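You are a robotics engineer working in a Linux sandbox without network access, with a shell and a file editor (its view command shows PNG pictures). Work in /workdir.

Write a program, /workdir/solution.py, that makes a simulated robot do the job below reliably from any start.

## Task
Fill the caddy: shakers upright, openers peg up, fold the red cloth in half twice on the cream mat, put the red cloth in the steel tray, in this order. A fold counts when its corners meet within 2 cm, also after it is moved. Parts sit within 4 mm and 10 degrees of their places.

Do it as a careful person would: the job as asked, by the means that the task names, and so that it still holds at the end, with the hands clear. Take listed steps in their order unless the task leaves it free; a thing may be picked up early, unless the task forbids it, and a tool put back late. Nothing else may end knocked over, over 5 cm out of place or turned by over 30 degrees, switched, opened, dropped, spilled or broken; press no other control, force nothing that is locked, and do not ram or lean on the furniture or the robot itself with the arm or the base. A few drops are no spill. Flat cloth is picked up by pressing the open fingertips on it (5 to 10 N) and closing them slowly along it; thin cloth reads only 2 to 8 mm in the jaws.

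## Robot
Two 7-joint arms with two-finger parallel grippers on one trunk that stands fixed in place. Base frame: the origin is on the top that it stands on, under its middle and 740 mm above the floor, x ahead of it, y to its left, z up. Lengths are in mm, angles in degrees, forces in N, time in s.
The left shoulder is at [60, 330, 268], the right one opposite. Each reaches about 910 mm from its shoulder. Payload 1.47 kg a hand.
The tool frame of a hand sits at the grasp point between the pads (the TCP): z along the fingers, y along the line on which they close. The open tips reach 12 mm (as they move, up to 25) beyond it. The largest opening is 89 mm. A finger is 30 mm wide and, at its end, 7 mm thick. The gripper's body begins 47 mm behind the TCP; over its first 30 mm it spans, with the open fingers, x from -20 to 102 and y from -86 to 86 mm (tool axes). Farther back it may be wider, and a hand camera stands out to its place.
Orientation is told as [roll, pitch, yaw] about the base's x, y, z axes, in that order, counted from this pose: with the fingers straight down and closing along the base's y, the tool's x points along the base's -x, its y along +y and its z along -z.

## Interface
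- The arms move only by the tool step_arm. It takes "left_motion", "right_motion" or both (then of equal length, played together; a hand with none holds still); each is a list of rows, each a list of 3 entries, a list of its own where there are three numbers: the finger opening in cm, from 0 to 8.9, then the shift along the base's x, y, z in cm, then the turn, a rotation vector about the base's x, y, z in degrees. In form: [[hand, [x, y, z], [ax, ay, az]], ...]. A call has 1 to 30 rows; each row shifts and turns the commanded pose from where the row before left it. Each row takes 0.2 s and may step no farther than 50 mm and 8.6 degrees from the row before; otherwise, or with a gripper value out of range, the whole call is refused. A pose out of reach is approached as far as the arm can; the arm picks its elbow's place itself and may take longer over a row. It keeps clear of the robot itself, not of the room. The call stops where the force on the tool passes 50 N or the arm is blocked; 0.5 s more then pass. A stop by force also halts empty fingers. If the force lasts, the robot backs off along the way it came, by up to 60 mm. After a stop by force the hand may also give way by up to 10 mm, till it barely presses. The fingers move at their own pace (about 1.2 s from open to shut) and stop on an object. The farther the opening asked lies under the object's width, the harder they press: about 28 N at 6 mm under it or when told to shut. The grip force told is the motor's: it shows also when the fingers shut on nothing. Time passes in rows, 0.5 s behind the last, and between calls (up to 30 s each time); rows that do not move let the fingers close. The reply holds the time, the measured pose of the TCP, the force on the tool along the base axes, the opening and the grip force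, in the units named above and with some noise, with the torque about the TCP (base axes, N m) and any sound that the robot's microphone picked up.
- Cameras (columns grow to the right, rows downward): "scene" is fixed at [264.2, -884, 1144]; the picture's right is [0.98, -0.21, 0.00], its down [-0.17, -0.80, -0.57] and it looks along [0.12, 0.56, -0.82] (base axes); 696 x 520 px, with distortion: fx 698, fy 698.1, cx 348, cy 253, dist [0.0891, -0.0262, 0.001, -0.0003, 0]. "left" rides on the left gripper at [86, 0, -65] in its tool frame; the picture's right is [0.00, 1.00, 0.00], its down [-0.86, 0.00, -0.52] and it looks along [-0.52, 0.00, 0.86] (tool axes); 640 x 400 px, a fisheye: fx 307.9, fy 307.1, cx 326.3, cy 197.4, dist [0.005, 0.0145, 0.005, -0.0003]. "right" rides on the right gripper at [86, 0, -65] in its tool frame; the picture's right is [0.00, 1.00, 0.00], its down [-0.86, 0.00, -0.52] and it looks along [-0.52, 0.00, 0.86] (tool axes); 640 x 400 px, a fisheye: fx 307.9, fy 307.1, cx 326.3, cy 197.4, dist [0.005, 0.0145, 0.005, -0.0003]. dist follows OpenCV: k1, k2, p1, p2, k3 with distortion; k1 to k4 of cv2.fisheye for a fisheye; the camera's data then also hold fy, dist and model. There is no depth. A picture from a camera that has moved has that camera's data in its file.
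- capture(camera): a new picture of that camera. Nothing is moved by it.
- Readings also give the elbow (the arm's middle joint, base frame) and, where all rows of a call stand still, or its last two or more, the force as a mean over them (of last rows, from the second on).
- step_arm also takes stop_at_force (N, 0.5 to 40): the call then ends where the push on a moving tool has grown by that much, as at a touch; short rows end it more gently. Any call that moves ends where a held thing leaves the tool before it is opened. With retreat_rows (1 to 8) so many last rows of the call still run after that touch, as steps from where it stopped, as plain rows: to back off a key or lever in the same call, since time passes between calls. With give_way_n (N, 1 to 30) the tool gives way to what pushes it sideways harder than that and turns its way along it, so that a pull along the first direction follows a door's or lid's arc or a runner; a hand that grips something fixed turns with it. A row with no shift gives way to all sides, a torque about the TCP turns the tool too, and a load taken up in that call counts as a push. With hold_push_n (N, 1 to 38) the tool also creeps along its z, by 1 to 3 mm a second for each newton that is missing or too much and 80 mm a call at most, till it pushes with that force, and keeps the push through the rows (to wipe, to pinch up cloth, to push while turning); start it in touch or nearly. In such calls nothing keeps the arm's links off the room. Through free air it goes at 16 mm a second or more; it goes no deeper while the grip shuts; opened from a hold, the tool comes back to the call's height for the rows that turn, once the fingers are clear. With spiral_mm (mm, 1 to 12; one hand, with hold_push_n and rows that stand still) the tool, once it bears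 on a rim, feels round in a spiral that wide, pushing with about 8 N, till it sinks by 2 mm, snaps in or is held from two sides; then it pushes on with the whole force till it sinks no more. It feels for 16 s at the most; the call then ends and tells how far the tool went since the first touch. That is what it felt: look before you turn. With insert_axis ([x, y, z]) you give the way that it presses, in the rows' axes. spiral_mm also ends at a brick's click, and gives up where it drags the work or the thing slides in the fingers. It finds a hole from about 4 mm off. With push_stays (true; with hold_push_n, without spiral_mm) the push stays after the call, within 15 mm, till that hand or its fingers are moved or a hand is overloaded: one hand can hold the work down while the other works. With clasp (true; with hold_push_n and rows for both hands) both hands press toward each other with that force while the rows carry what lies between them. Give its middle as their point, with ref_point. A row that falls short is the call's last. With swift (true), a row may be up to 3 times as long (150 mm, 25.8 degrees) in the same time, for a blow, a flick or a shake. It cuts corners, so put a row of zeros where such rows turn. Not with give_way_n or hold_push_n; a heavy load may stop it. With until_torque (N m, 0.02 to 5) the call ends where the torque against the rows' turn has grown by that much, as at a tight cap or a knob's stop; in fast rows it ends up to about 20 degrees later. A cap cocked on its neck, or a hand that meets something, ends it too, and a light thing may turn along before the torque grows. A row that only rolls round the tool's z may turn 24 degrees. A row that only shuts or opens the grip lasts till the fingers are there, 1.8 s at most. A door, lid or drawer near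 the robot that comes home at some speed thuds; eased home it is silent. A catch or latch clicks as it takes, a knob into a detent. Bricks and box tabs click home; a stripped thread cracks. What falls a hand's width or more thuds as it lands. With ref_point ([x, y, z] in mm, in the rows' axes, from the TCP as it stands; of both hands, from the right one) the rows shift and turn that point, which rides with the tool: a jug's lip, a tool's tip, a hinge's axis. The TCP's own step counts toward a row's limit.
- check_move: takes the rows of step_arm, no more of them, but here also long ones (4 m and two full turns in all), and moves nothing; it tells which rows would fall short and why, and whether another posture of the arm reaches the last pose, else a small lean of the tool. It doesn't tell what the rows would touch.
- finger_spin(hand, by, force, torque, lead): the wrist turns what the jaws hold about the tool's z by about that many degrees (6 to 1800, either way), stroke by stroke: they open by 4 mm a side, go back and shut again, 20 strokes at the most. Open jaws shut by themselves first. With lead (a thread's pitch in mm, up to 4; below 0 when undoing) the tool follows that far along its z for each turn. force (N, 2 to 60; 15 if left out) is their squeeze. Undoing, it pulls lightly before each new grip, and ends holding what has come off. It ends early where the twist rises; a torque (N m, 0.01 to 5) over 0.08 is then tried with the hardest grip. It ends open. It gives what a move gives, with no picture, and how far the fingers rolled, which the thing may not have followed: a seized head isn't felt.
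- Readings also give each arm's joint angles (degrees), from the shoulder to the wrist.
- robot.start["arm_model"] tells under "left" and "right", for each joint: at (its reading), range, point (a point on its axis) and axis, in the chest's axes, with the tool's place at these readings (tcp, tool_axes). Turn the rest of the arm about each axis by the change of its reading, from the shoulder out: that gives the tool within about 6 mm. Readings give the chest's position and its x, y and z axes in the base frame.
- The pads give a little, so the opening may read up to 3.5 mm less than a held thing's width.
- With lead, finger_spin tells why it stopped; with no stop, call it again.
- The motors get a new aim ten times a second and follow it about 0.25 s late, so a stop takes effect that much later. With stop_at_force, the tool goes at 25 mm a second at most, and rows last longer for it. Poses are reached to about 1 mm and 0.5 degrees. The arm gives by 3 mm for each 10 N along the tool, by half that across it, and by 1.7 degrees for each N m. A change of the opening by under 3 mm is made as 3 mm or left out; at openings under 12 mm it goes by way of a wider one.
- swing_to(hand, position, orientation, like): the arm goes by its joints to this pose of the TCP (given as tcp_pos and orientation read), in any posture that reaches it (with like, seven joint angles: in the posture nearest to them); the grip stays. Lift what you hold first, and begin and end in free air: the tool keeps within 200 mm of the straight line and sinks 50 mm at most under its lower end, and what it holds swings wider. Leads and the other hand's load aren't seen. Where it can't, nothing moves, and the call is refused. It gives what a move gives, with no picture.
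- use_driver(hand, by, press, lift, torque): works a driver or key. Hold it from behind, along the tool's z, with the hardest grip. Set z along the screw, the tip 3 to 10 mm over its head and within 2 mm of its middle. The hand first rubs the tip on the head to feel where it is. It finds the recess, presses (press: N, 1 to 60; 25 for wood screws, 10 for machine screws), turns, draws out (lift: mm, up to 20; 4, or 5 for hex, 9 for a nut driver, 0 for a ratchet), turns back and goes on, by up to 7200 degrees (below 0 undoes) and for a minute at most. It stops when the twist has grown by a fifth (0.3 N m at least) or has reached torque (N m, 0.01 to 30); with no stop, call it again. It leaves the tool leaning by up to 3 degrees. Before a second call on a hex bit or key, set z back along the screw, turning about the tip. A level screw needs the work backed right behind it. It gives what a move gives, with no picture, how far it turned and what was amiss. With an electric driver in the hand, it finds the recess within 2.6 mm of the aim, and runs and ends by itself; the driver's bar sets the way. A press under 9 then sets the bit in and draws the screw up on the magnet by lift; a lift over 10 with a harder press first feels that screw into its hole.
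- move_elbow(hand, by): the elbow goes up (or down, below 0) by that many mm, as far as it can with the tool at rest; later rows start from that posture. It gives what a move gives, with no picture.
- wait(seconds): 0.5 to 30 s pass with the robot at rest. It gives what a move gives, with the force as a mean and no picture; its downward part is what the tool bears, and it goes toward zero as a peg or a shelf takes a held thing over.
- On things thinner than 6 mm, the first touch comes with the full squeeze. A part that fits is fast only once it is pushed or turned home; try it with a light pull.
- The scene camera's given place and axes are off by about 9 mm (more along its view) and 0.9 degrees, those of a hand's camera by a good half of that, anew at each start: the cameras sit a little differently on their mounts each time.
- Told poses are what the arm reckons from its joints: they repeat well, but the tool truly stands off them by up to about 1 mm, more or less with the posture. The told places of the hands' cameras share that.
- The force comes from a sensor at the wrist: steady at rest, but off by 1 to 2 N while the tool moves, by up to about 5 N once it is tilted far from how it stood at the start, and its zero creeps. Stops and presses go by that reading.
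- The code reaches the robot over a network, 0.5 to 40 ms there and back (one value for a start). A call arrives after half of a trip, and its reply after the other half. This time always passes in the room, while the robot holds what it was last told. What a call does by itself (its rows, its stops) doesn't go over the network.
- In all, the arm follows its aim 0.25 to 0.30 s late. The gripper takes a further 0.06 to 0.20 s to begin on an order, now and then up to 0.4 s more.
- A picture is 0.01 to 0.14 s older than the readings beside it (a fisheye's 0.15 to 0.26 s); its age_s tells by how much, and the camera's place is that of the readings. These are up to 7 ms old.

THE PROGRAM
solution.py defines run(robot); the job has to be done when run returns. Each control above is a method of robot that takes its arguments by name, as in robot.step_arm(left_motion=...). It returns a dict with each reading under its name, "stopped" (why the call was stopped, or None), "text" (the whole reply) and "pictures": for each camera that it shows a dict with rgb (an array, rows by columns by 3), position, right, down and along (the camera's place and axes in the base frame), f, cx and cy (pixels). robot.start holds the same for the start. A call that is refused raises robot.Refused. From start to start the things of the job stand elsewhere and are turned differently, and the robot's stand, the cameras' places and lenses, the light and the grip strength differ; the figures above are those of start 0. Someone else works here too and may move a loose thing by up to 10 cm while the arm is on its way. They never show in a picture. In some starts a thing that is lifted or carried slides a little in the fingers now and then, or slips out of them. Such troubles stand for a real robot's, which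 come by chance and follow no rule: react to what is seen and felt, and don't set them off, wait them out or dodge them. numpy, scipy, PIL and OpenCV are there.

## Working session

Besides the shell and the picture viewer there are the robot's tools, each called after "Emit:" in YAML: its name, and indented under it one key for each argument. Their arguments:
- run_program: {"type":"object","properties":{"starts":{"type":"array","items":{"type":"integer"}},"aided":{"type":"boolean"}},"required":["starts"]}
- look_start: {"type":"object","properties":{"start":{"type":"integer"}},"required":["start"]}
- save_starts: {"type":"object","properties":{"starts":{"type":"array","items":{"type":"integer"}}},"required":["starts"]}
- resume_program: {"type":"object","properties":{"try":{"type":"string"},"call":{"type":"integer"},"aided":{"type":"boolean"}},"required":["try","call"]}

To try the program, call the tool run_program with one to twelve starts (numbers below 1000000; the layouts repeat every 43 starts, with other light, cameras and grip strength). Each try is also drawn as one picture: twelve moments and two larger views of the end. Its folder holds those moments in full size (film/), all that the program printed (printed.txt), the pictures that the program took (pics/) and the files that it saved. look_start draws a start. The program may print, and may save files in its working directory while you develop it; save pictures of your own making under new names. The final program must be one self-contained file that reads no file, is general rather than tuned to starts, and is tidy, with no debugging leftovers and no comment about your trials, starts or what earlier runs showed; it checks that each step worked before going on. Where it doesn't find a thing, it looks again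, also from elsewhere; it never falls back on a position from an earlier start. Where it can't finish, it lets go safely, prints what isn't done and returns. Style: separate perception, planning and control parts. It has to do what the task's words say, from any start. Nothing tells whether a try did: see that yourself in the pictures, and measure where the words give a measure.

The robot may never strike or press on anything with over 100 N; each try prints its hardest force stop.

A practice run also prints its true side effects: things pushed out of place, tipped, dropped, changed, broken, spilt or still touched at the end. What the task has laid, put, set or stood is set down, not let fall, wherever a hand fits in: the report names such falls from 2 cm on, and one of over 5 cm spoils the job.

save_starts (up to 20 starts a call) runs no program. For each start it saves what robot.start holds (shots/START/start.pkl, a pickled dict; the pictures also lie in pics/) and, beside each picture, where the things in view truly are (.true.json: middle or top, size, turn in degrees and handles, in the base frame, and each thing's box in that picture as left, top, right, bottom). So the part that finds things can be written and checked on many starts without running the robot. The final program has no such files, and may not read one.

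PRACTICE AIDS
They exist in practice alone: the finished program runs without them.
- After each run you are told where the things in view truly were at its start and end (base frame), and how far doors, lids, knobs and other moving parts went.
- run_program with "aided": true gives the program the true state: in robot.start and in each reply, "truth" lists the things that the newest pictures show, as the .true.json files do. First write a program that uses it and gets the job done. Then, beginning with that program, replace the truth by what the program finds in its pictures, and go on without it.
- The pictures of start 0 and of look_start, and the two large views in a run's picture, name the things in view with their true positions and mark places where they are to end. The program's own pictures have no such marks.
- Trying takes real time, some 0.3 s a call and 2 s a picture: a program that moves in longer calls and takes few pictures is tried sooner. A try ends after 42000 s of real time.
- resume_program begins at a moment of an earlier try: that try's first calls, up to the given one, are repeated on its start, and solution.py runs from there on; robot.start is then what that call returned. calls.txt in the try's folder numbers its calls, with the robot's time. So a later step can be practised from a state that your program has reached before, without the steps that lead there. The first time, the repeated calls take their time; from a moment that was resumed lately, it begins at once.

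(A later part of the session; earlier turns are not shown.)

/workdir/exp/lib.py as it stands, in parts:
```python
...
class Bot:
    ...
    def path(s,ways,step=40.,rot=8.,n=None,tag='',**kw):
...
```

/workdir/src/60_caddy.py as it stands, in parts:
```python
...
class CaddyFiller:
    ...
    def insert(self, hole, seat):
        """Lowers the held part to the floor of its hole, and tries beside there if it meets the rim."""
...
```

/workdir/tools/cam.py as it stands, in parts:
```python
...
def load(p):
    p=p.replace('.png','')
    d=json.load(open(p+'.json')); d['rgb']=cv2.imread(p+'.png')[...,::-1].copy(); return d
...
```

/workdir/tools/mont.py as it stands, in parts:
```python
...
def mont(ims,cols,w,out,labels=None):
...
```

Emit:
run_program:
  starts: [0,1,3,8,11,15,16,30,31,32,33,37]
  aided: true

```text
start 0: the program ran to its end; ended at 98 s after 51 calls; force stops 0; side effects: none; picture: runs/016_start0/film.png
truly, at the start (base frame, mm): stall caddy middle [351.0, -336.0, 16.0], turned 4.0 degrees; salt shaker middle [154.0, -274.0, 37.0], turned -149.0 degrees; peg opener middle [370.0, -247.0, 9.0], turned -87.0 degrees; mint shaker middle [161.0, -161.0, 37.0], turned 70.0 degrees; peg opener middle [403.0, -177.0, 9.0], turned -82.0 degrees; spice shaker middle [289.0, -251.0, 37.0], turned -92.0 degrees; red cloth middle [421.0, 21.0, 5.0], its own corners [[228.0, 172.0, 5.0], [223.0, -110.0, 6.0], [605.0, -123.0, 5.0], [611.0, 159.0, 5.0]], 100% lying open; cream mat top [429.0, 30.0, 4.0], turned -90.0 degrees; tray top [640.0, -266.0, 4.0], turned -3.0 degrees; steel tray middle [640.0, -266.0, 10.0], turned -3.0 degrees
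truly, at the end (base frame, mm): stall caddy middle [351.0, -336.0, 16.0], turned 4.0 degrees; salt shaker middle [154.0, -274.0, 37.0], turned -149.0 degrees; peg opener middle [370.0, -247.0, 9.0], turned -87.0 degrees; mint shaker middle [161.0, -161.0, 37.0], turned 70.0 degrees; peg opener middle [403.0, -177.0, 9.0], turned -82.0 degrees; spice shaker middle [289.0, -251.0, 37.0], turned -92.0 degrees; red cloth middle [645.0, -268.0, 9.0], its own corners [[576.0, -174.0, 7.0], [574.0, -177.0, 16.0], [575.0, -193.0, 22.0], [578.0, -179.0, 5.0]], 27% lying open; cream mat top [429.0, 30.0, 4.0], turned -90.0 degrees; tray top [640.0, -266.0, 4.0], turned -3.0 degrees; steel tray middle [640.0, -266.0, 10.0], turned -3.0 degrees
Done 98.1

start 1: the program ran to its end; ended at 101 s after 53 calls; force stops 0; side effects: none; picture: runs/016_start1/film.png
truly, at the start (base frame, mm): stall caddy middle [322.0, -334.0, 16.0], turned -3.0 degrees; salt shaker middle [288.0, -253.0, 37.0], turned -118.0 degrees; peg opener middle [238.0, -163.0, 9.0], turned -92.0 degrees; mint shaker middle [418.0, -244.0, 37.0], turned 16.0 degrees; peg opener middle [349.0, -166.0, 9.0], turned -93.0 degrees; spice shaker middle [129.0, -212.0, 37.0], turned -145.0 degrees; red cloth middle [430.0, 30.0, 5.0], its own corners [[235.0, 179.0, 5.0], [233.0, -104.0, 6.0], [616.0, -113.0, 5.0], [619.0, 170.0, 5.0]], 100% lying open; cream mat top [429.0, 30.0, 4.0], turned -90.0 degrees; tray top [629.0, -257.0, 4.0], turned 0.0 degrees; steel tray middle [629.0, -257.0, 10.0], turned 0.0 degrees
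truly, at the end (base frame, mm): stall caddy middle [322.0, -334.0, 16.0], turned -3.0 degrees; salt shaker middle [288.0, -253.0, 37.0], turned -118.0 degrees; peg opener middle [238.0, -163.0, 9.0], turned -92.0 degrees; mint shaker middle [418.0, -244.0, 37.0], turned 16.0 degrees; peg opener middle [349.0, -166.0, 9.0], turned -93.0 degrees; spice shaker middle [129.0, -212.0, 37.0], turned -145.0 degrees; red cloth middle [624.0, -270.0, 9.0], its own corners [[541.0, -189.0, 7.0], [537.0, -197.0, 13.0], [547.0, -206.0, 19.0], [546.0, -192.0, 5.0]], 26% lying open; cream mat top [429.0, 30.0, 4.0], turned -90.0 degrees; tray top [629.0, -257.0, 4.0], turned 0.0 degrees; steel tray middle [629.0, -257.0, 10.0], turned 0.0 degrees
Done 100.6

start 3: the program ran to its end; ended at 102 s after 54 calls; force stops 0; side effects: none; picture: runs/016_start3/film.png
truly, at the start (base frame, mm): stall caddy middle [332.0, -344.0, 16.0], turned 3.0 degrees; salt shaker middle [126.0, -203.0, 37.0], turned -54.0 degrees; peg opener middle [261.0, -190.0, 9.0], turned -82.0 degrees; mint shaker middle [296.0, -244.0, 37.0], turned -131.0 degrees; peg opener middle [383.0, -172.0, 9.0], turned -97.0 degrees; spice shaker middle [426.0, -235.0, 37.0], turned -107.0 degrees; red cloth middle [430.0, 30.0, 5.0], its own corners [[235.0, 179.0, 5.0], [233.0, -104.0, 6.0], [616.0, -113.0, 5.0], [619.0, 170.0, 5.0]], 100% lying open; cream mat top [429.0, 30.0, 4.0], turned -90.0 degrees; tray top [629.0, -257.0, 4.0], turned 0.0 degrees; steel tray middle [629.0, -257.0, 10.0], turned 0.0 degrees
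truly, at the end (base frame, mm): stall caddy middle [332.0, -344.0, 16.0], turned 3.0 degrees; salt shaker middle [126.0, -203.0, 37.0], turned -54.0 degrees; peg opener middle [261.0, -190.0, 9.0], turned -82.0 degrees; mint shaker middle [296.0, -244.0, 37.0], turned -131.0 degrees; peg opener middle [383.0, -172.0, 9.0], turned -97.0 degrees; spice shaker middle [426.0, -235.0, 37.0], turned -107.0 degrees; red cloth middle [649.0, -244.0, 9.0], its own corners [[600.0, -154.0, 31.0], [595.0, -155.0, 30.0], [599.0, -162.0, 23.0], [598.0, -154.0, 27.0]], 26% lying open; cream mat top [429.0, 30.0, 4.0], turned -90.0 degrees; tray top [629.0, -257.0, 4.0], turned 0.0 degrees; steel tray middle [629.0, -257.0, 10.0], turned 0.0 degrees
Done 101.5

start 8: the program ran to its end; ended at 108 s after 52 calls; force stops 0; side effects: none; picture: runs/016_start8/film.png
truly, at the start (base frame, mm): stall caddy middle [325.0, -348.0, 16.0], turned 0.0 degrees; salt shaker middle [176.0, -164.0, 37.0], turned -62.0 degrees; peg opener middle [325.0, -231.0, 9.0], turned -115.0 degrees; mint shaker middle [242.0, -257.0, 37.0], turned -93.0 degrees; peg opener middle [389.0, -169.0, 9.0], turned -86.0 degrees; spice shaker middle [445.0, -232.0, 37.0], turned 64.0 degrees; red cloth middle [430.0, 30.0, 5.0], its own corners [[235.0, 179.0, 5.0], [233.0, -104.0, 6.0], [616.0, -113.0, 5.0], [619.0, 170.0, 5.0]], 100% lying open; cream mat top [429.0, 30.0, 4.0], turned -90.0 degrees; tray top [644.0, -270.0, 4.0], turned -3.0 degrees; steel tray middle [644.0, -270.0, 10.0], turned -3.0 degrees
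truly, at the end (base frame, mm): stall caddy middle [325.0, -348.0, 16.0], turned 0.0 degrees; salt shaker middle [176.0, -164.0, 37.0], turned -62.0 degrees; peg opener middle [325.0, -231.0, 9.0], turned -115.0 degrees; mint shaker middle [242.0, -257.0, 37.0], turned -93.0 degrees; peg opener middle [389.0, -169.0, 9.0], turned -86.0 degrees; spice shaker middle [445.0, -232.0, 37.0], turned 64.0 degrees; red cloth middle [650.0, -256.0, 10.0], its own corners [[596.0, -163.0, 27.0], [593.0, -165.0, 25.0], [600.0, -172.0, 20.0], [600.0, -166.0, 18.0]], 26% lying open; cream mat top [429.0, 30.0, 4.0], turned -90.0 degrees; tray top [644.0, -270.0, 4.0], turned -3.0 degrees; steel tray middle [644.0, -270.0, 10.0], turned -3.0 degrees
Done 107.7

start 11: the program ran to its end; ended at 109 s after 57 calls; force stops 0; side effects: none; picture: runs/016_start11/film.png
truly, at the start (base frame, mm): stall caddy middle [346.0, -347.0, 16.0], turned -1.0 degrees; salt shaker middle [112.0, -132.0, 37.0], turned 43.0 degrees; peg opener middle [216.0, -171.0, 9.0], turned -84.0 degrees; mint shaker middle [353.0, -216.0, 37.0], turned -93.0 degrees; peg opener middle [436.0, -174.0, 9.0], turned -84.0 degrees; spice shaker middle [263.0, -236.0, 37.0], turned -41.0 degrees; red cloth middle [420.0, 36.0, 5.0], its own corners [[220.0, 178.0, 5.0], [228.0, -104.0, 6.0], [611.0, -100.0, 5.0], [603.0, 182.0, 5.0]], 100% lying open; cream mat top [429.0, 30.0, 4.0], turned -90.0 degrees; tray top [632.0, -269.0, 4.0], turned -1.0 degrees; steel tray middle [632.0, -269.0, 10.0], turned -1.0 degrees
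truly, at the end (base frame, mm): stall caddy middle [346.0, -347.0, 16.0], turned -1.0 degrees; salt shaker middle [112.0, -132.0, 37.0], turned 43.0 degrees; peg opener middle [216.0, -171.0, 9.0], turned -84.0 degrees; mint shaker middle [353.0, -216.0, 37.0], turned -93.0 degrees; peg opener middle [437.0, -183.0, 9.0], turned -84.0 degrees; spice shaker middle [263.0, -236.0, 37.0], turned -41.0 degrees; red cloth middle [617.0, -290.0, 9.0], its own corners [[522.0, -216.0, 7.0], [523.0, -219.0, 14.0], [540.0, -227.0, 19.0], [529.0, -223.0, 5.0]], 26% lying open; cream mat top [429.0, 30.0, 4.0], turned -90.0 degrees; tray top [632.0, -269.0, 4.0], turned -1.0 degrees; steel tray middle [632.0, -269.0, 10.0], turned -1.0 degrees
Done 108.6

start 15: the program ran to its end; ended at 104 s after 54 calls; force stops 0; side effects: none; picture: runs/016_start15/film.png
truly, at the start (base frame, mm): stall caddy middle [318.0, -345.0, 16.0], turned -2.0 degrees; salt shaker middle [153.0, -249.0, 37.0], turned 119.0 degrees; peg opener middle [291.0, -239.0, 9.0], turned -66.0 degrees; mint shaker middle [165.0, -134.0, 37.0], turned -78.0 degrees; peg opener middle [376.0, -167.0, 9.0], turned -87.0 degrees; spice shaker middle [403.0, -232.0, 37.0], turned -115.0 degrees; red cloth middle [423.0, 33.0, 5.0], its own corners [[221.0, 172.0, 5.0], [233.0, -110.0, 6.0], [616.0, -100.0, 5.0], [604.0, 182.0, 5.0]], 100% lying open; cream mat top [429.0, 30.0, 4.0], turned -90.0 degrees; tray top [637.0, -264.0, 4.0], turned -1.0 degrees; steel tray middle [637.0, -264.0, 10.0], turned -1.0 degrees
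truly, at the end (base frame, mm): stall caddy middle [318.0, -345.0, 16.0], turned -2.0 degrees; salt shaker middle [153.0, -249.0, 37.0], turned 119.0 degrees; peg opener middle [291.0, -239.0, 9.0], turned -66.0 degrees; mint shaker middle [165.0, -134.0, 37.0], turned -78.0 degrees; peg opener middle [376.0, -167.0, 9.0], turned -87.0 degrees; spice shaker middle [403.0, -232.0, 37.0], turned -115.0 degrees; red cloth middle [640.0, -263.0, 8.0], its own corners [[568.0, -171.0, 7.0], [559.0, -181.0, 12.0], [565.0, -196.0, 18.0], [568.0, -174.0, 5.0]], 27% lying open; cream mat top [429.0, 30.0, 4.0], turned -90.0 degrees; tray top [637.0, -264.0, 4.0], turned -1.0 degrees; steel tray middle [637.0, -264.0, 10.0], turned -1.0 degrees
Done 103.5

start 16: the program ran to its end; ended at 102 s after 51 calls; force stops 0; side effects: none; picture: runs/016_start16/film.png
truly, at the start (base frame, mm): stall caddy middle [334.0, -333.0, 16.0], turned 5.0 degrees; salt shaker middle [247.0, -253.0, 37.0], turned 14.0 degrees; peg opener middle [212.0, -174.0, 9.0], turned -118.0 degrees; mint shaker middle [82.0, -167.0, 37.0], turned -36.0 degrees; peg opener middle [406.0, -193.0, 9.0], turned -89.0 degrees; spice shaker middle [326.0, -237.0, 37.0], turned -90.0 degrees; red cloth middle [446.0, 32.0, 5.0], its own corners [[251.0, 180.0, 5.0], [250.0, -103.0, 6.0], [633.0, -110.0, 5.0], [634.0, 173.0, 5.0]], 100% lying open; cream mat top [429.0, 30.0, 4.0], turned -90.0 degrees; tray top [633.0, -263.0, 4.0], turned 1.0 degrees; steel tray middle [633.0, -263.0, 10.0], turned 1.0 degrees
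truly, at the end (base frame, mm): stall caddy middle [334.0, -333.0, 16.0], turned 5.0 degrees; salt shaker middle [247.0, -253.0, 37.0], turned 14.0 degrees; peg opener middle [212.0, -174.0, 9.0], turned -118.0 degrees; mint shaker middle [82.0, -167.0, 37.0], turned -36.0 degrees; peg opener middle [406.0, -193.0, 9.0], turned -89.0 degrees; spice shaker middle [326.0, -237.0, 37.0], turned -90.0 degrees; red cloth middle [663.0, -243.0, 11.0], its own corners [[632.0, -139.0, 42.0], [634.0, -145.0, 40.0], [636.0, -153.0, 35.0], [631.0, -143.0, 36.0]], 27% lying open; cream mat top [429.0, 30.0, 4.0], turned -90.0 degrees; tray top [633.0, -263.0, 4.0], turned 1.0 degrees; steel tray middle [633.0, -263.0, 10.0], turned 1.0 degrees
Done 102.3

start 30: the program ran to its end; ended at 78 s after 39 calls; force stops 0; side effects: none; picture: runs/016_start30/film.png
truly, at the start (base frame, mm): stall caddy middle [347.0, -318.0, 16.0], turned 1.0 degrees; salt shaker middle [154.0, -177.0, 37.0], turned 41.0 degrees; peg opener middle [273.0, -243.0, 9.0], turned -86.0 degrees; mint shaker middle [180.0, -328.0, 37.0], turned -4.0 degrees; peg opener middle [345.0, -197.0, 9.0], turned -91.0 degrees; spice shaker middle [444.0, -235.0, 37.0], turned -106.0 degrees; red cloth middle [417.0, 32.0, 5.0], its own corners [[223.0, 182.0, 5.0], [219.0, -100.0, 6.0], [602.0, -112.0, 5.0], [606.0, 171.0, 5.0]], 100% lying open; cream mat top [429.0, 30.0, 4.0], turned -90.0 degrees; tray top [629.0, -267.0, 4.0], turned -1.0 degrees; steel tray middle [629.0, -267.0, 10.0], turned -1.0 degrees
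truly, at the end (base frame, mm): stall caddy middle [347.0, -318.0, 16.0], turned 1.0 degrees; salt shaker middle [154.0, -177.0, 37.0], turned 41.0 degrees; peg opener middle [273.0, -243.0, 9.0], turned -86.0 degrees; mint shaker middle [180.0, -328.0, 37.0], turned -4.0 degrees; peg opener middle [345.0, -197.0, 9.0], turned -91.0 degrees; spice shaker middle [444.0, -235.0, 37.0], turned -106.0 degrees; red cloth middle [529.0, 147.0, 9.0], its own corners [[407.0, 187.0, 6.0], [439.0, 127.0, 13.0], [493.0, 66.0, 16.0], [419.0, 185.0, 5.0]], 28% lying open; cream mat top [429.0, 30.0, 4.0], turned -90.0 degrees; tray top [629.0, -267.0, 4.0], turned -1.0 degrees
!! <run_path>.Failure: the right hand has no clear way

start 31: the program ran to its end; ended at 104 s after 51 calls; force stops 0; side effects: none; picture: runs/016_start31/film.png
truly, at the start (base frame, mm): stall caddy middle [339.0, -325.0, 16.0], turned 0.0 degrees; salt shaker middle [258.0, -244.0, 37.0], turned -84.0 degrees; peg opener middle [343.0, -259.0, 9.0], turned -91.0 degrees; mint shaker middle [158.0, -207.0, 37.0], turned -11.0 degrees; peg opener middle [386.0, -171.0, 9.0], turned -84.0 degrees; spice shaker middle [436.0, -231.0, 37.0], turned -78.0 degrees; red cloth middle [414.0, 28.0, 5.0], its own corners [[219.0, 176.0, 5.0], [218.0, -107.0, 6.0], [601.0, -114.0, 5.0], [602.0, 169.0, 5.0]], 100% lying open; cream mat top [429.0, 30.0, 4.0], turned -90.0 degrees; tray top [629.0, -266.0, 4.0], turned -3.0 degrees; steel tray middle [629.0, -266.0, 10.0], turned -3.0 degrees
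truly, at the end (base frame, mm): stall caddy middle [339.0, -325.0, 16.0], turned 0.0 degrees; salt shaker middle [258.0, -244.0, 37.0], turned -84.0 degrees; peg opener middle [343.0, -259.0, 9.0], turned -91.0 degrees; mint shaker middle [158.0, -207.0, 37.0], turned -11.0 degrees; peg opener middle [386.0, -171.0, 9.0], turned -84.0 degrees; spice shaker middle [436.0, -231.0, 37.0], turned -78.0 degrees; red cloth middle [628.0, -269.0, 10.0], its own corners [[547.0, -183.0, 7.0], [546.0, -189.0, 17.0], [553.0, -264.0, 28.0], [550.0, -188.0, 5.0]], 26% lying open; cream mat top [429.0, 30.0, 4.0], turned -90.0 degrees; tray top [629.0, -266.0, 4.0], turned -3.0 degrees; steel tray middle [629.0, -266.0, 10.0], turned -3.0 degrees
Done 103.8

start 32: the program ran to its end; ended at 100 s after 50 calls; force stops 1, the hardest at 62 N; side effects: sk cloth is still touched; picture: runs/016_start32/film.png
truly, at the start (base frame, mm): stall caddy middle [339.0, -337.0, 16.0], turned -2.0 degrees; salt shaker middle [76.0, -196.0, 37.0], turned 177.0 degrees; peg opener middle [242.0, -204.0, 9.0], turned -100.0 degrees; mint shaker middle [328.0, -227.0, 37.0], turned 170.0 degrees; peg opener middle [426.0, -171.0, 9.0], turned -81.0 degrees; spice shaker middle [422.0, -253.0, 37.0], turned -102.0 degrees; red cloth middle [431.0, 23.0, 5.0], its own corners [[235.0, 169.0, 5.0], [236.0, -113.0, 6.0], [619.0, -117.0, 5.0], [618.0, 165.0, 5.0]], 100% lying open; cream mat top [429.0, 30.0, 4.0], turned -90.0 degrees; tray top [641.0, -258.0, 4.0], turned 3.0 degrees; steel tray middle [641.0, -258.0, 10.0], turned 3.0 degrees
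truly, at the end (base frame, mm): stall caddy middle [339.0, -337.0, 16.0], turned -2.0 degrees; salt shaker middle [76.0, -196.0, 37.0], turned 177.0 degrees; peg opener middle [242.0, -204.0, 9.0], turned -100.0 degrees; mint shaker middle [328.0, -227.0, 37.0], turned 170.0 degrees; peg opener middle [426.0, -171.0, 9.0], turned -81.0 degrees; spice shaker middle [422.0, -253.0, 37.0], turned -102.0 degrees; red cloth middle [634.0, -277.0, 8.0], its own corners [[531.0, -215.0, 7.0], [536.0, -219.0, 15.0], [548.0, -227.0, 20.0], [539.0, -219.0, 5.0]], 25% lying open; cream mat top [429.0, 30.0, 4.0], turned -90.0 degrees; tray top [641.0, -258.0, 4.0], turned 3.0 degrees; steel tray middle [641.0, -258.0, 10.0], turned 3.0 degrees
!! <run_path>.Failure: stopped in row 22 (right hand): the force on the tool passed its limit at 62 N (the readings are from after the stop); the commanded pose is now the measured one

start 33: the program ran to its end; ended at 104 s after 56 calls; force stops 0; side effects: none; picture: runs/016_start33/film.png
truly, at the start (base frame, mm): stall caddy middle [290.0, -341.0, 16.0], turned 3.0 degrees; salt shaker middle [191.0, -239.0, 37.0], turned -166.0 degrees; peg opener middle [236.0, -174.0, 9.0], turned -107.0 degrees; mint shaker middle [323.0, -223.0, 37.0], turned -116.0 degrees; peg opener middle [367.0, -170.0, 9.0], turned -95.0 degrees; spice shaker middle [412.0, -252.0, 37.0], turned 20.0 degrees; red cloth middle [430.0, 30.0, 5.0], its own corners [[235.0, 179.0, 5.0], [233.0, -104.0, 6.0], [616.0, -113.0, 5.0], [619.0, 170.0, 5.0]], 100% lying open; cream mat top [429.0, 30.0, 4.0], turned -90.0 degrees; tray top [630.0, -265.0, 4.0], turned 4.0 degrees; steel tray middle [630.0, -265.0, 10.0], turned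 4.0 degrees
truly, at the end (base frame, mm): stall caddy middle [290.0, -341.0, 16.0], turned 3.0 degrees; salt shaker middle [191.0, -239.0, 37.0], turned -166.0 degrees; peg opener middle [236.0, -174.0, 9.0], turned -107.0 degrees; mint shaker middle [323.0, -223.0, 37.0], turned -116.0 degrees; peg opener middle [367.0, -170.0, 9.0], turned -95.0 degrees; spice shaker middle [412.0, -252.0, 37.0], turned 20.0 degrees; red cloth middle [641.0, -263.0, 9.0], its own corners [[578.0, -167.0, 7.0], [576.0, -169.0, 12.0], [586.0, -181.0, 18.0], [581.0, -173.0, 5.0]], 25% lying open; cream mat top [429.0, 30.0, 4.0], turned -90.0 degrees; tray top [630.0, -265.0, 4.0], turned 4.0 degrees; steel tray middle [630.0, -265.0, 10.0], turned 4.0 degrees
Done 104.0

start 37: the program ran to its end; ended at 105 s after 54 calls; force stops 0; side effects: none; picture: runs/016_start37/film.png
truly, at the start (base frame, mm): stall caddy middle [310.0, -337.0, 16.0], turned 0.0 degrees; salt shaker middle [273.0, -241.0, 37.0], turned 83.0 degrees; peg opener middle [234.0, -180.0, 9.0], turned -99.0 degrees; mint shaker middle [353.0, -231.0, 37.0], turned 21.0 degrees; peg opener middle [367.0, -173.0, 9.0], turned -97.0 degrees; spice shaker middle [445.0, -250.0, 37.0], turned -160.0 degrees; red cloth middle [416.0, 29.0, 5.0], its own corners [[217.0, 172.0, 5.0], [223.0, -110.0, 6.0], [606.0, -108.0, 5.0], [600.0, 174.0, 5.0]], 100% lying open; cream mat top [429.0, 30.0, 4.0], turned -90.0 degrees; tray top [629.0, -257.0, 4.0], turned 0.0 degrees; steel tray middle [629.0, -257.0, 10.0], turned 0.0 degrees
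truly, at the end (base frame, mm): stall caddy middle [310.0, -337.0, 16.0], turned 0.0 degrees; salt shaker middle [273.0, -241.0, 37.0], turned 83.0 degrees; peg opener middle [234.0, -180.0, 9.0], turned -99.0 degrees; mint shaker middle [353.0, -231.0, 37.0], turned 21.0 degrees; peg opener middle [367.0, -173.0, 9.0], turned -97.0 degrees; spice shaker middle [445.0, -250.0, 37.0], turned -160.0 degrees; red cloth middle [632.0, -257.0, 10.0], its own corners [[574.0, -159.0, 7.0], [569.0, -163.0, 14.0], [574.0, -173.0, 19.0], [574.0, -162.0, 5.0]], 26% lying open; cream mat top [429.0, 30.0, 4.0], turned -90.0 degrees; tray top [629.0, -257.0, 4.0], turned 0.0 degrees; steel tray middle [629.0, -257.0, 10.0], turned 0.0 degrees
Done 104.6
```

```bash
cd /workdir; cat > tools/st.py <<'E'
import sys,glob,pickle,numpy as np,itertools
tags=sys.argv[2].split(',') if len(sys.argv)>2 else ['f1','f2','h']
for run in sorted(glob.glob(f'runs/{sys.argv[1]}_start*'),key=lambda r:int(r.split('start')[1])):
    try: D=pickle.load(open(run+'/stages.pkl','rb'))
    except Exception: print(run,'-'); continue
    o=run[5:].replace('_start',':')+' '+' / '.join(' '.join(f"{a}{b}" for a,b in x.items()) for k,x in D['v'].items() if isinstance(x,dict))
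    for s in D['S']:
        c=s['c']; t=s['tag']
        if t=='lift': o+=f" w{s['w']}"
        if t=='hlift': o+=f" w{s['w'][0]}"
        if t not in tags: continue
        if t=='f1': o+=f" |1 L{(c[0]-c[3]).round().astype(int)} R{(c[1]-c[2]).round().astype(int)}"
        else:
            d=(c-c[3]).round().astype(int); c3=np.c_[c,s['z']]; f=lambda c:max(np.linalg.norm(a-b) for a,b in itertools.combinations(c,2))
            o+=f" |{t} *{f(c):.0f}/{f(c3):.0f}* 0{d[0]} 1{d[1]} 2{d[2]} z{s['z'].astype(int)}"
            if t=='h':
                k=np.array(s['t']['corners'],float); m=np.array(s['t']['own_corners'],float).mean(0); far=k[np.argmax(np.linalg.norm(k-m,axis=1))]-m
                o+=f" ang{np.degrees(np.arctan2(far[1],far[0])):.0f} at{s['tray'].mean(0).round().astype(int)}"
    print(' '.join(o.replace('[ ','[').replace('[ ','[').split()))
E
python3 tools/st.py 016 pressed,ironed,f2,h
```

```text
016:0 / w[6.8, 6.8] |f2 *17/23* 0[-9 5] 1[-15 1] 2[-14 -9] z[7 16 21 5] w4.4 |h *19/24* 0[-2 5] 1[-4 2] 2[-3 -14] z[7 16 22 5] ang-51 at[-69 82]
016:1 press5 / twist15 w[7.1, 2.3] |pressed *21/21* 0[-10 2] 1[-8 -6] 2[6 -11] z[7 9 9 5] |f2 *23/27* 0[-9 2] 1[-8 -8] 2[6 -15] z[5 15 20 4] w4.4 |h *18/22* 0[-5 3] 1[-9 -5] 2[1 -14] z[7 13 19 5] ang-39 at[-86 61]
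016:3 press20 rows15 / c(250, 0, 200) w[6.4, 2.4] |pressed *10/10* 0[-8 4] 1[-10 0] 2[-3 -1] z[0 1 3 0] |f2 *16/22* 0[-8 3] 1[-11 -4] 2[-4 -12] z[3 15 18 2] w4.0 |h *8/11* 0[2 0] 1[-3 -1] 2[1 -8] z[31 30 23 27] ang-62 at[-31 101]
016:8 press35 rows25 brush-2 / zend22 w[6.4, 2.3] |pressed *12/12* 0[-10 4] 1[-12 -3] 2[-4 -6] z[0 1 3 0] |f2 *14/18* 0[-10 1] 1[-13 -5] 2[-5 -11] z[3 13 16 2] w4.0 |h *10/12* 0[-4 3] 1[-7 1] 2[0 -6] z[27 25 20 18] ang-63 at[-52 101]
016:11 press4 iron7 / a40 w[6.7, 2.2] |pressed *12/12* 0[-8 4] 1[-12 2] 2[-5 -5] z[5 6 7 4] |ironed *12/12* 0[-8 5] 1[-12 3] 2[-5 -4] z[1 2 5 1] |f2 *13/22* 0[-9 5] 1[-13 2] 2[-6 -8] z[4 14 21 3] w6.7 |h *21/24* 0[-7 7] 1[-6 4] 2[11 -4] z[7 14 19 5] ang-34 at[-104 46]
016:15 ir40 press5 / a60 w[8.2, 2.7] |pressed *23/24* 0[-8 6] 1[-15 -6] 2[-7 -17] z[4 12 12 3] |f2 *26/30* 0[-8 6] 1[-16 -6] 2[-8 -20] z[5 11 19 4] w5.1 |h *25/27* 0[0 3] 1[-9 -7] 2[-3 -22] z[7 12 18 5] ang-48 at[-73 82]
016:16 a54 press5 / z45 w[3.5, 13.6] |pressed *87/90* 0[-10 3] 1[-4 -1] 2[19 -79] z[3 5 27 2] |f2 *86/88* 0[-10 3] 1[-4 -4] 2[18 -78] z[5 18 23 4] w3.5 |h *15/16* 0[1 4] 1[3 -2] 2[5 -10] z[42 40 35 36] ang-74 at[2 118]
016:30 a71 press5 / twist15 zend22 w[11.5, 4.3] |pressed *149/149* 0[-11 2] 1[19 -59] 2[74 -120] z[7 13 17 5] |f2 *148/149* 0[-12 2] 1[20 -58] 2[74 -119] z[6 13 16 5]
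016:31 a54 / c(250, 0, 200) twist15 w[3.8, 4.5] |f2 *78/79* 0[-10 2] 1[-11 -3] 2[20 -70] z[7 17 20 5] w4.5 |h *81/84* 0[-3 5] 1[-4 -1] 2[3 -76] z[7 17 28 5] ang-40 at[-83 56]
016:32 step40 press5 / a40 zend22 w[6.4, 2.8] |pressed *15/15* 0[-9 3] 1[-4 0] 2[5 -3] z[6 7 8 5] |f2 *17/22* 0[-9 2] 1[-4 -2] 2[5 -8] z[7 15 20 5] w3.9
016:33 press4 iron12 ir28 / z60 w[6.8, 3.6] |pressed *18/19* 0[-10 6] 1[-11 0] 2[2 -8] z[5 11 7 4] |ironed *17/17* 0[-9 6] 1[-11 1] 2[2 -7] z[1 5 5 1] |f2 *19/24* 0[-10 5] 1[-12 0] 2[1 -10] z[2 11 17 2] w6.0 |h *16/20* 0[-3 6] 1[-5 4] 2[5 -8] z[7 12 18 5] ang-59 at[-43 96]
016:37 over14 press5 / a70 w[6.4, 2.3] |pressed *15/15* 0[-9 4] 1[-15 0] 2[-7 -6] z[5 6 7 4] |f2 *16/18* 0[-10 4] 1[-16 -1] 2[-7 -9] z[7 14 19 5] w6.4 |h *14/18* 0[0 3] 1[-5 -1] 2[0 -11] z[7 14 19 5] ang-55 at[-56 93]
```

```bash
cd /workdir; ls runs | sed 's/_start.*//' | sort | uniq -c | tr '\n' ' '; ls exp; python3 - <<'E'
import glob,pickle,numpy as np,itertools
for run in sorted(glob.glob('runs/014_start*'),key=lambda r:int(r.split('start')[1])):
    try: D=pickle.load(open(run+'/stages.pkl','rb'))
    except Exception: continue
    o=run[5:]+' '+str(D['v'].get('f2')).replace("'",'')
    for s in D['S']:
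        c=s['c']; d=(c-c[3]).round().astype(int)
        if s['tag']=='f2': o+=f" | 0{d[0]} 1{d[1]} 2{d[2]} z{s['z'].astype(int)}"
        elif s['tag'] not in('f1','h'): o+=f" {s['tag']}{s['w']}"
    print(' '.join(o.split()))
E
```

```text
      1 002       1 005       1 006       3 007       4 008      12 009      12 010       4 011      12 012      12 013      12 014      12 015      12 016 e1.py
e2.py
e3.py
e4.py
lib.py
014_start0 {a: 36, o: -8, F: 7, roll: 4, lean: 20} lift[6.8, 6.1] down[6.8, 6.1] open[24.9, 25.3] | 0[-8 4] 1[-11 -12] 2[ -8 -21] z[ 7 20 24 5] hlift[2.9, 25.3] hdown[3.2, 25.3]
014_start1 {a: 36, o: 7, F: 7, roll: 0, lean: 20} lift[0.0, 0.0] down[0.0, 0.0] open[24.8, 24.8] | 0[-8 3] 1[ -11 -279] 2[ -7 -282] z[7 8 5 5] hlift[2.3, 24.8] hdown[2.1, 24.8]
014_start3 {a: 28, o: -8, F: 7, roll: 4, lean: 20} lift[1.6, 2.4] down[1.6, 2.4] open[24.8, 25.2] | 0[-9 4] 1[ 9 -13] 2[ 16 -29] z[ 7 8 10 5] hlift[4.0, 25.6] hdown[3.6, 25.6]
014_start8 {a: 44, o: -8, F: 7, roll: 4, lean: 20} lift[6.8, 9.6] down[6.8, 9.6] open[24.8, 24.8] | 0[-10 3] 1[ -2 -21] 2[ 2 -32] z[ 6 19 24 5] hlift[5.2, 24.8] hdown[4.8, 24.8]
014_start11 {a: 46, o: 7, F: 7, roll: 0, lean: 20} lift[0.0, 0.0] down[0.0, 0.0] open[24.8, 24.8] | 0[-8 4] 1[ 11 -276] 2[ 14 -281] z[7 7 5 5] hlift[3.0, 24.8] hdown[3.0, 24.8]
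014_start16 {a: 40, o: 7, F: 12, roll: 0, lean: 20} lift[0.3, 0.0] down[0.3, 0.0] open[24.4, 24.9] | 0[-10 3] 1[ 9 -277] 2[ 13 -281] z[6 8 5 5] hlift[4.1, 24.9] hdown[4.1, 24.9]
014_start30 {a: 36, o: -8, F: 7, roll: 0, lean: 0} lift[5.9, 4.3] down[5.9, 4.3] open[24.8, 25.2] | 0[-10 1] 1[ 6 19] 2[12 7] z[ 7 17 20 5] hlift[12.4, 25.2] hdown[12.4, 25.2]
014_start31 {a: 40, o: 7, F: 7, roll: 0, lean: 0} lift[0.3, 0.0] down[0.3, 0.0] open[25.3, 25.0] | 0[-10 2] 1[ -6 -279] 2[ -3 -282] z[7 8 5 5] hlift[1.9, 25.0] hdown[1.9, 25.0]
014_start32 {a: 28, o: -8, F: 7, roll: 0, lean: 30} lift[2.1, 2.1] down[2.1, 2.1] open[24.8, 24.8] | 0[-8 6] 1[ -6 -28] 2[ 77 -191] z[6 8 5 5] hlift[5.3, 24.8] hdown[5.3, 24.8]
014_start33 {a: 36, o: -8, F: 4, roll: 4, lean: 10} lift[6.0, 3.6] down[6.0, 3.6] open[25.2, 24.8] | 0[-10 4] 1[ 0 -5] 2[ 8 -14] z[ 7 23 24 5] hlift[4.4, 24.8] hdown[2.0, 24.8]
014_start37 {a: 54, o: 8, F: 7, roll: 0, lean: 20} lift[3.2, 3.2] down[3.2, 3.7] open[25.3, 24.4] | 0[-10 1] 1[ 1 -74] 2[ 68 -178] z[ 7 17 5 5] hlift[1.6, 24.4] hdown[1.6, 24.4]
```

```bash
cd /workdir; python3 - <<'E'
import sys,glob,cv2; sys.path.insert(0,'tools'); from mont import mont
ims=[];lab=[]
for s in (0,11,37,3):
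    f=[x for x in sorted(glob.glob(f'runs/016_start{s}/pics/*.png')) if '000_' not in x]
    for i in (-4,-3,-1): ims.append(cv2.imread(f[i])[:,70:570]); lab.append(f'{s} {f[i][-13:-4]}')
mont(ims,3,440,'view/m.png',lab)
E
```

```text
(no output)
```

View /workdir/view/m.png

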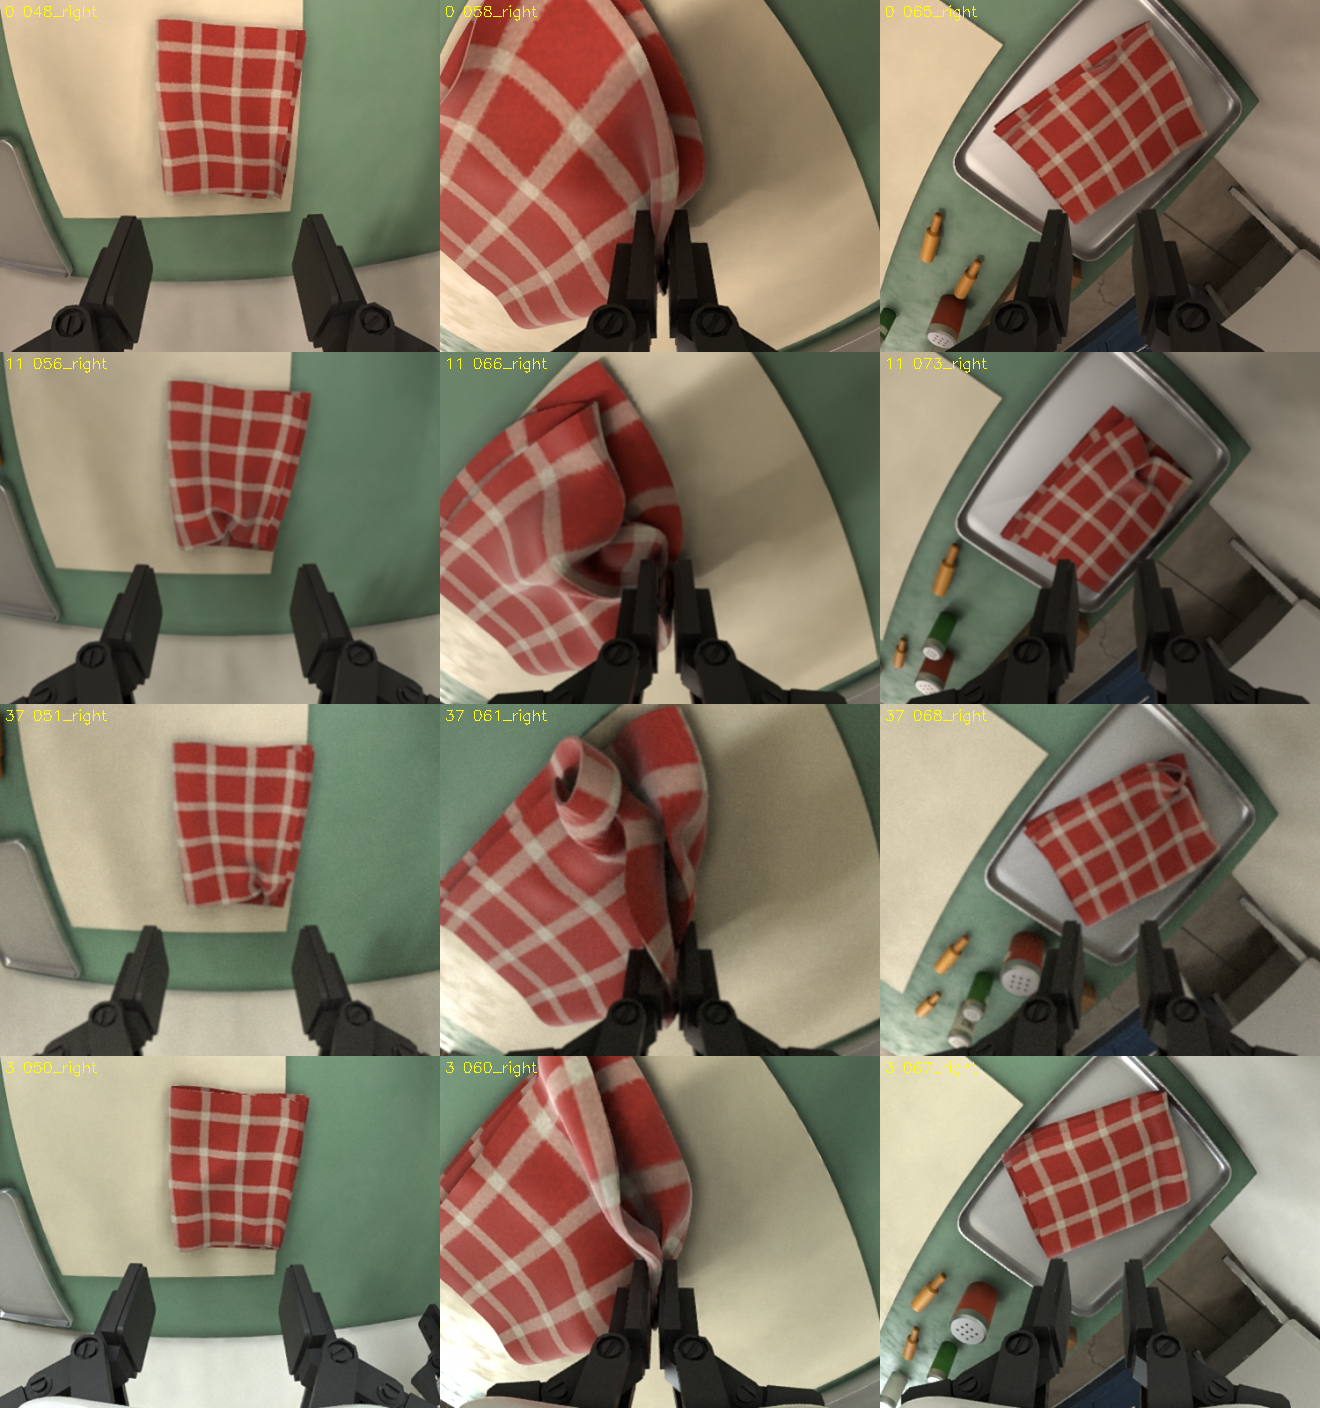

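```bash
cd /workdir; for r in runs/013_start*; do echo $r $(grep -E "TRUE" $r/out.txt | cut -c1-110 | tr -d ' ' | head -3 | tr '\n' ' '); grep -A2 "hold_push" $r/out.txt | grep -o " w[0-9.]*" | tr '\n' ' '; echo; done 2>/dev/null | cut -c1-330; cat tools/folds.py | head -20
```

```text
runs/013_start0 TRUE0[[-199.6,143.7],[-205.2,-138.3],[176.7,-152.2],[183.4,129.8]]top7.0centre[-7.-8.] TRUE1[[-2.5,146.2],[-18.2,-135.8],[-15.3,-160.8],[-28.6,121.3]]top19.0centre[75.-11.] TRUE2[[-0.8,45.2],[-24.9,-15.7],[-19.8,29.3],[-22.8,32.3]]top36.0centre[77.-38.]
 w10.4  w10.1  w2.9  w2.9  w2.9  w2.9  w14.1  w11.2  w7.2  w3.6  w3.6  w3.2  w15.2  w13.1  w12.3 
runs/013_start1 TRUE0[[-197.1,150.7],[-198.6,-132.3],[184.5,-140.5],[186.9,142.5]]top6.0centre[-2.2.] TRUE1[[-19.1,146.1],[-16.6,-136.9],[-15.6,-137.9],[-8.1,144.1]]top17.0centre[77.0.]
 w12.8  w13.2  w4.8  w3.1  w2.3  w2.7 
runs/013_start12 TRUE0[[-212.0,139.4],[-208.0,-142.7],[174.5,-144.2],[171.2,137.2]]top7.0centre[-14.-6.] TRUE1[[-59.3,138.3],[-54.6,-144.6],[-46.8,-146.7],[-50.8,132.6]]top19.0centre[39.-7.] TRUE2[[-85.3,17.3],[-52.0,16.7],[-23.8,50.6],[-75.3,13.1]]top22.0centre[35.-36.]
 w10.8  w11.2  w3.2  w2.8  w2.8  w2.8  w13.2  w12.4  w7.2  w4.0  w2.4  w4.0  w11.6  w4.4  w3.6 
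runs/013_start13 TRUE0[[-182.5,138.9],[-179.7,-143.2],[202.1,-146.1],[200.7,136.0]]top7.0centre[14.-7.]

runs/013_start14 TRUE0[[-194.6,150.3],[-196.8,-132.7],[186.2,-142.0],[189.4,141.0]]top6.0centre[0.1.] TRUE1[[-0.6,156.1],[-17.8,-126.9],[-11.9,-151.9],[-26.6,129.2]]top20.0centre[77.-2.] TRUE2[[1.3,18.1],[-20.8,-30.8],[-11.7,17.1],[-35.7,-20.8]]top31.0centre[77.-62.]
 w12.5  w12.2  w4.6  w4.2  w2.3  w2.3  w14.1  w12.5  w8.7  w3.4  w2.3  w3.0  w15.6  w13.7  w13.3 
runs/013_start2 TRUE0[[-175.2,154.7],[-180.7,-127.3],[201.1,-141.7],[207.7,140.2]]top7.0centre[17.3.] TRUE1[[-0.2,157.1],[-17.7,-124.8],[-15.9,-148.8],[-27.4,133.3]]top19.0centre[76.-1.]
 w11.6  w12.8  w2.7  w3.2  w2.7  w2.7  w13.6  w12.8  w8.0  w6.0  w2.4  w3.6 
runs/013_start22 TRUE0[[-208.6,147.1],[-199.1,-134.9],[182.9,-128.2],[174.4,153.8]]top7.0centre[-8.6.] TRUE1[[-22.6,151.4],[-11.1,-130.6],[-5.1,-133.6],[-14.6,147.4]]top19.0centre[79.9.]
 w12.5  w12.0  w2.4  w2.8  w2.4  w2.8  w15.3  w15.3  w4.3  w9.9  w4.1  w4.3 
runs/013_start23 TRUE0[[-176.9,135.6],[-175.4,-147.3],[207.1,-150.9],[206.4,131.3]]top7.0centre[20.-11.]

runs/013_start4 TRUE0[[-194.2,150.6],[-194.6,-132.2],[188.7,-139.4],[189.8,142.8]]top6.0centre[2.2.] TRUE1[[-41.5,156.8],[-56.7,-125.4],[-54.5,-150.1],[-67.6,132.0]]top19.0centre[36.-1.] TRUE2[[-40.4,54.3],[-63.5,-7.3],[-56.6,33.7],[-61.6,37.2]]top29.0centre[36.-35.]
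 w12.3  w12.0  w2.9  w2.9  w2.9  w2.9  w15.6  w13.7  w4.8  w3.6  w4.4  w3.6  w15.2  w4.4  w3.6 
runs/013_start5 TRUE0[[-188.3,143.3],[-192.2,-139.7],[190.9,-150.1],[194.7,131.9]]top7.0centre[5.-7.] TRUE1[[-16.3,138.0],[-17.1,-145.0],[-15.1,-148.0],[-8.3,135.1]]top18.0centre[77.-10.]
 w11.7  w13.2  w2.7  w2.7  w2.7  w2.7  w13.5  w11.7  w2.7  w4.5  w2.4  w3.9 
runs/013_start7 TRUE0[[-196.2,164.3],[-199.0,-118.6],[183.6,-129.2],[186.4,153.6]]top7.0centre[-2.14.] TRUE1[[-40.6,169.9],[-57.6,-112.9],[-55.5,-136.3],[-67.5,145.9]]top19.0centre[36.12.] TRUE2[[-42.7,33.4],[-59.7,-7.6],[-55.5,3.7],[-61.1,30.6]]top26.0centre[39.-39.]
 w12.5  w12.8  w2.9  w3.2  w2.9  w3.2  w15.7  w12.5  w4.8  w2.9  w4.5  w2.9  w15.2  w6.1  w4.8 
runs/013_start9 TRUE0[[-210.4,146.8],[-207.5,-135.5],[174.8,-137.5],[172.6,144.1]]top7.0centre[-13.1.] TRUE1[[-18.6,145.8],[-16.3,-137.2],[-14.1,-139.2],[-10.0,143.4]]top18.0centre[78.-1.]
 w13.3  w13.3  w2.9  w2.9  w2.9  w2.9 
import sys,glob,pickle,numpy as np,itertools
for run in sorted(sum((glob.glob(f'runs/{r}_start*') for r in sys.argv[1:]),[]),key=lambda r:(r[5:8],int(r.split('start')[1]))):
    S=[pickle.load(open(f,'rb')) for f in sorted(glob.glob(run+'/stage*.pkl'))]
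    if not S: continue
    v={k:{a:b for a,b in x.items()} for k,x in S[0]['v'].items() if k!='start'}
    o=run[5:].replace('_start',':')+' '+' '.join(f"{a[:2]}{b}" for x in v.values() for a,b in x.items()).replace(', ',',')
    for i,s in enumerate(S[1:],1):
        c=s['c']
        if i==1: o+=f" |1 L{(c[0]-c[3]).round().astype(int)} R{(c[1]-c[2]).round().astype(int)}"
        else:
            d=(c-c[0]).round().astype(int); o+=f" |{i} {max(np.linalg.norm(a-b) for a,b in itertools.combinations(c,2)):.0f} TI{d[3]} BI{d[2]} BO{d[1]}"
            if i==3: o+=f" off{(np.mean(s['seen'],0)-s['tray']).round().astype(int)}"
    print(o.replace('[ ','[').replace('  ',' '))
```

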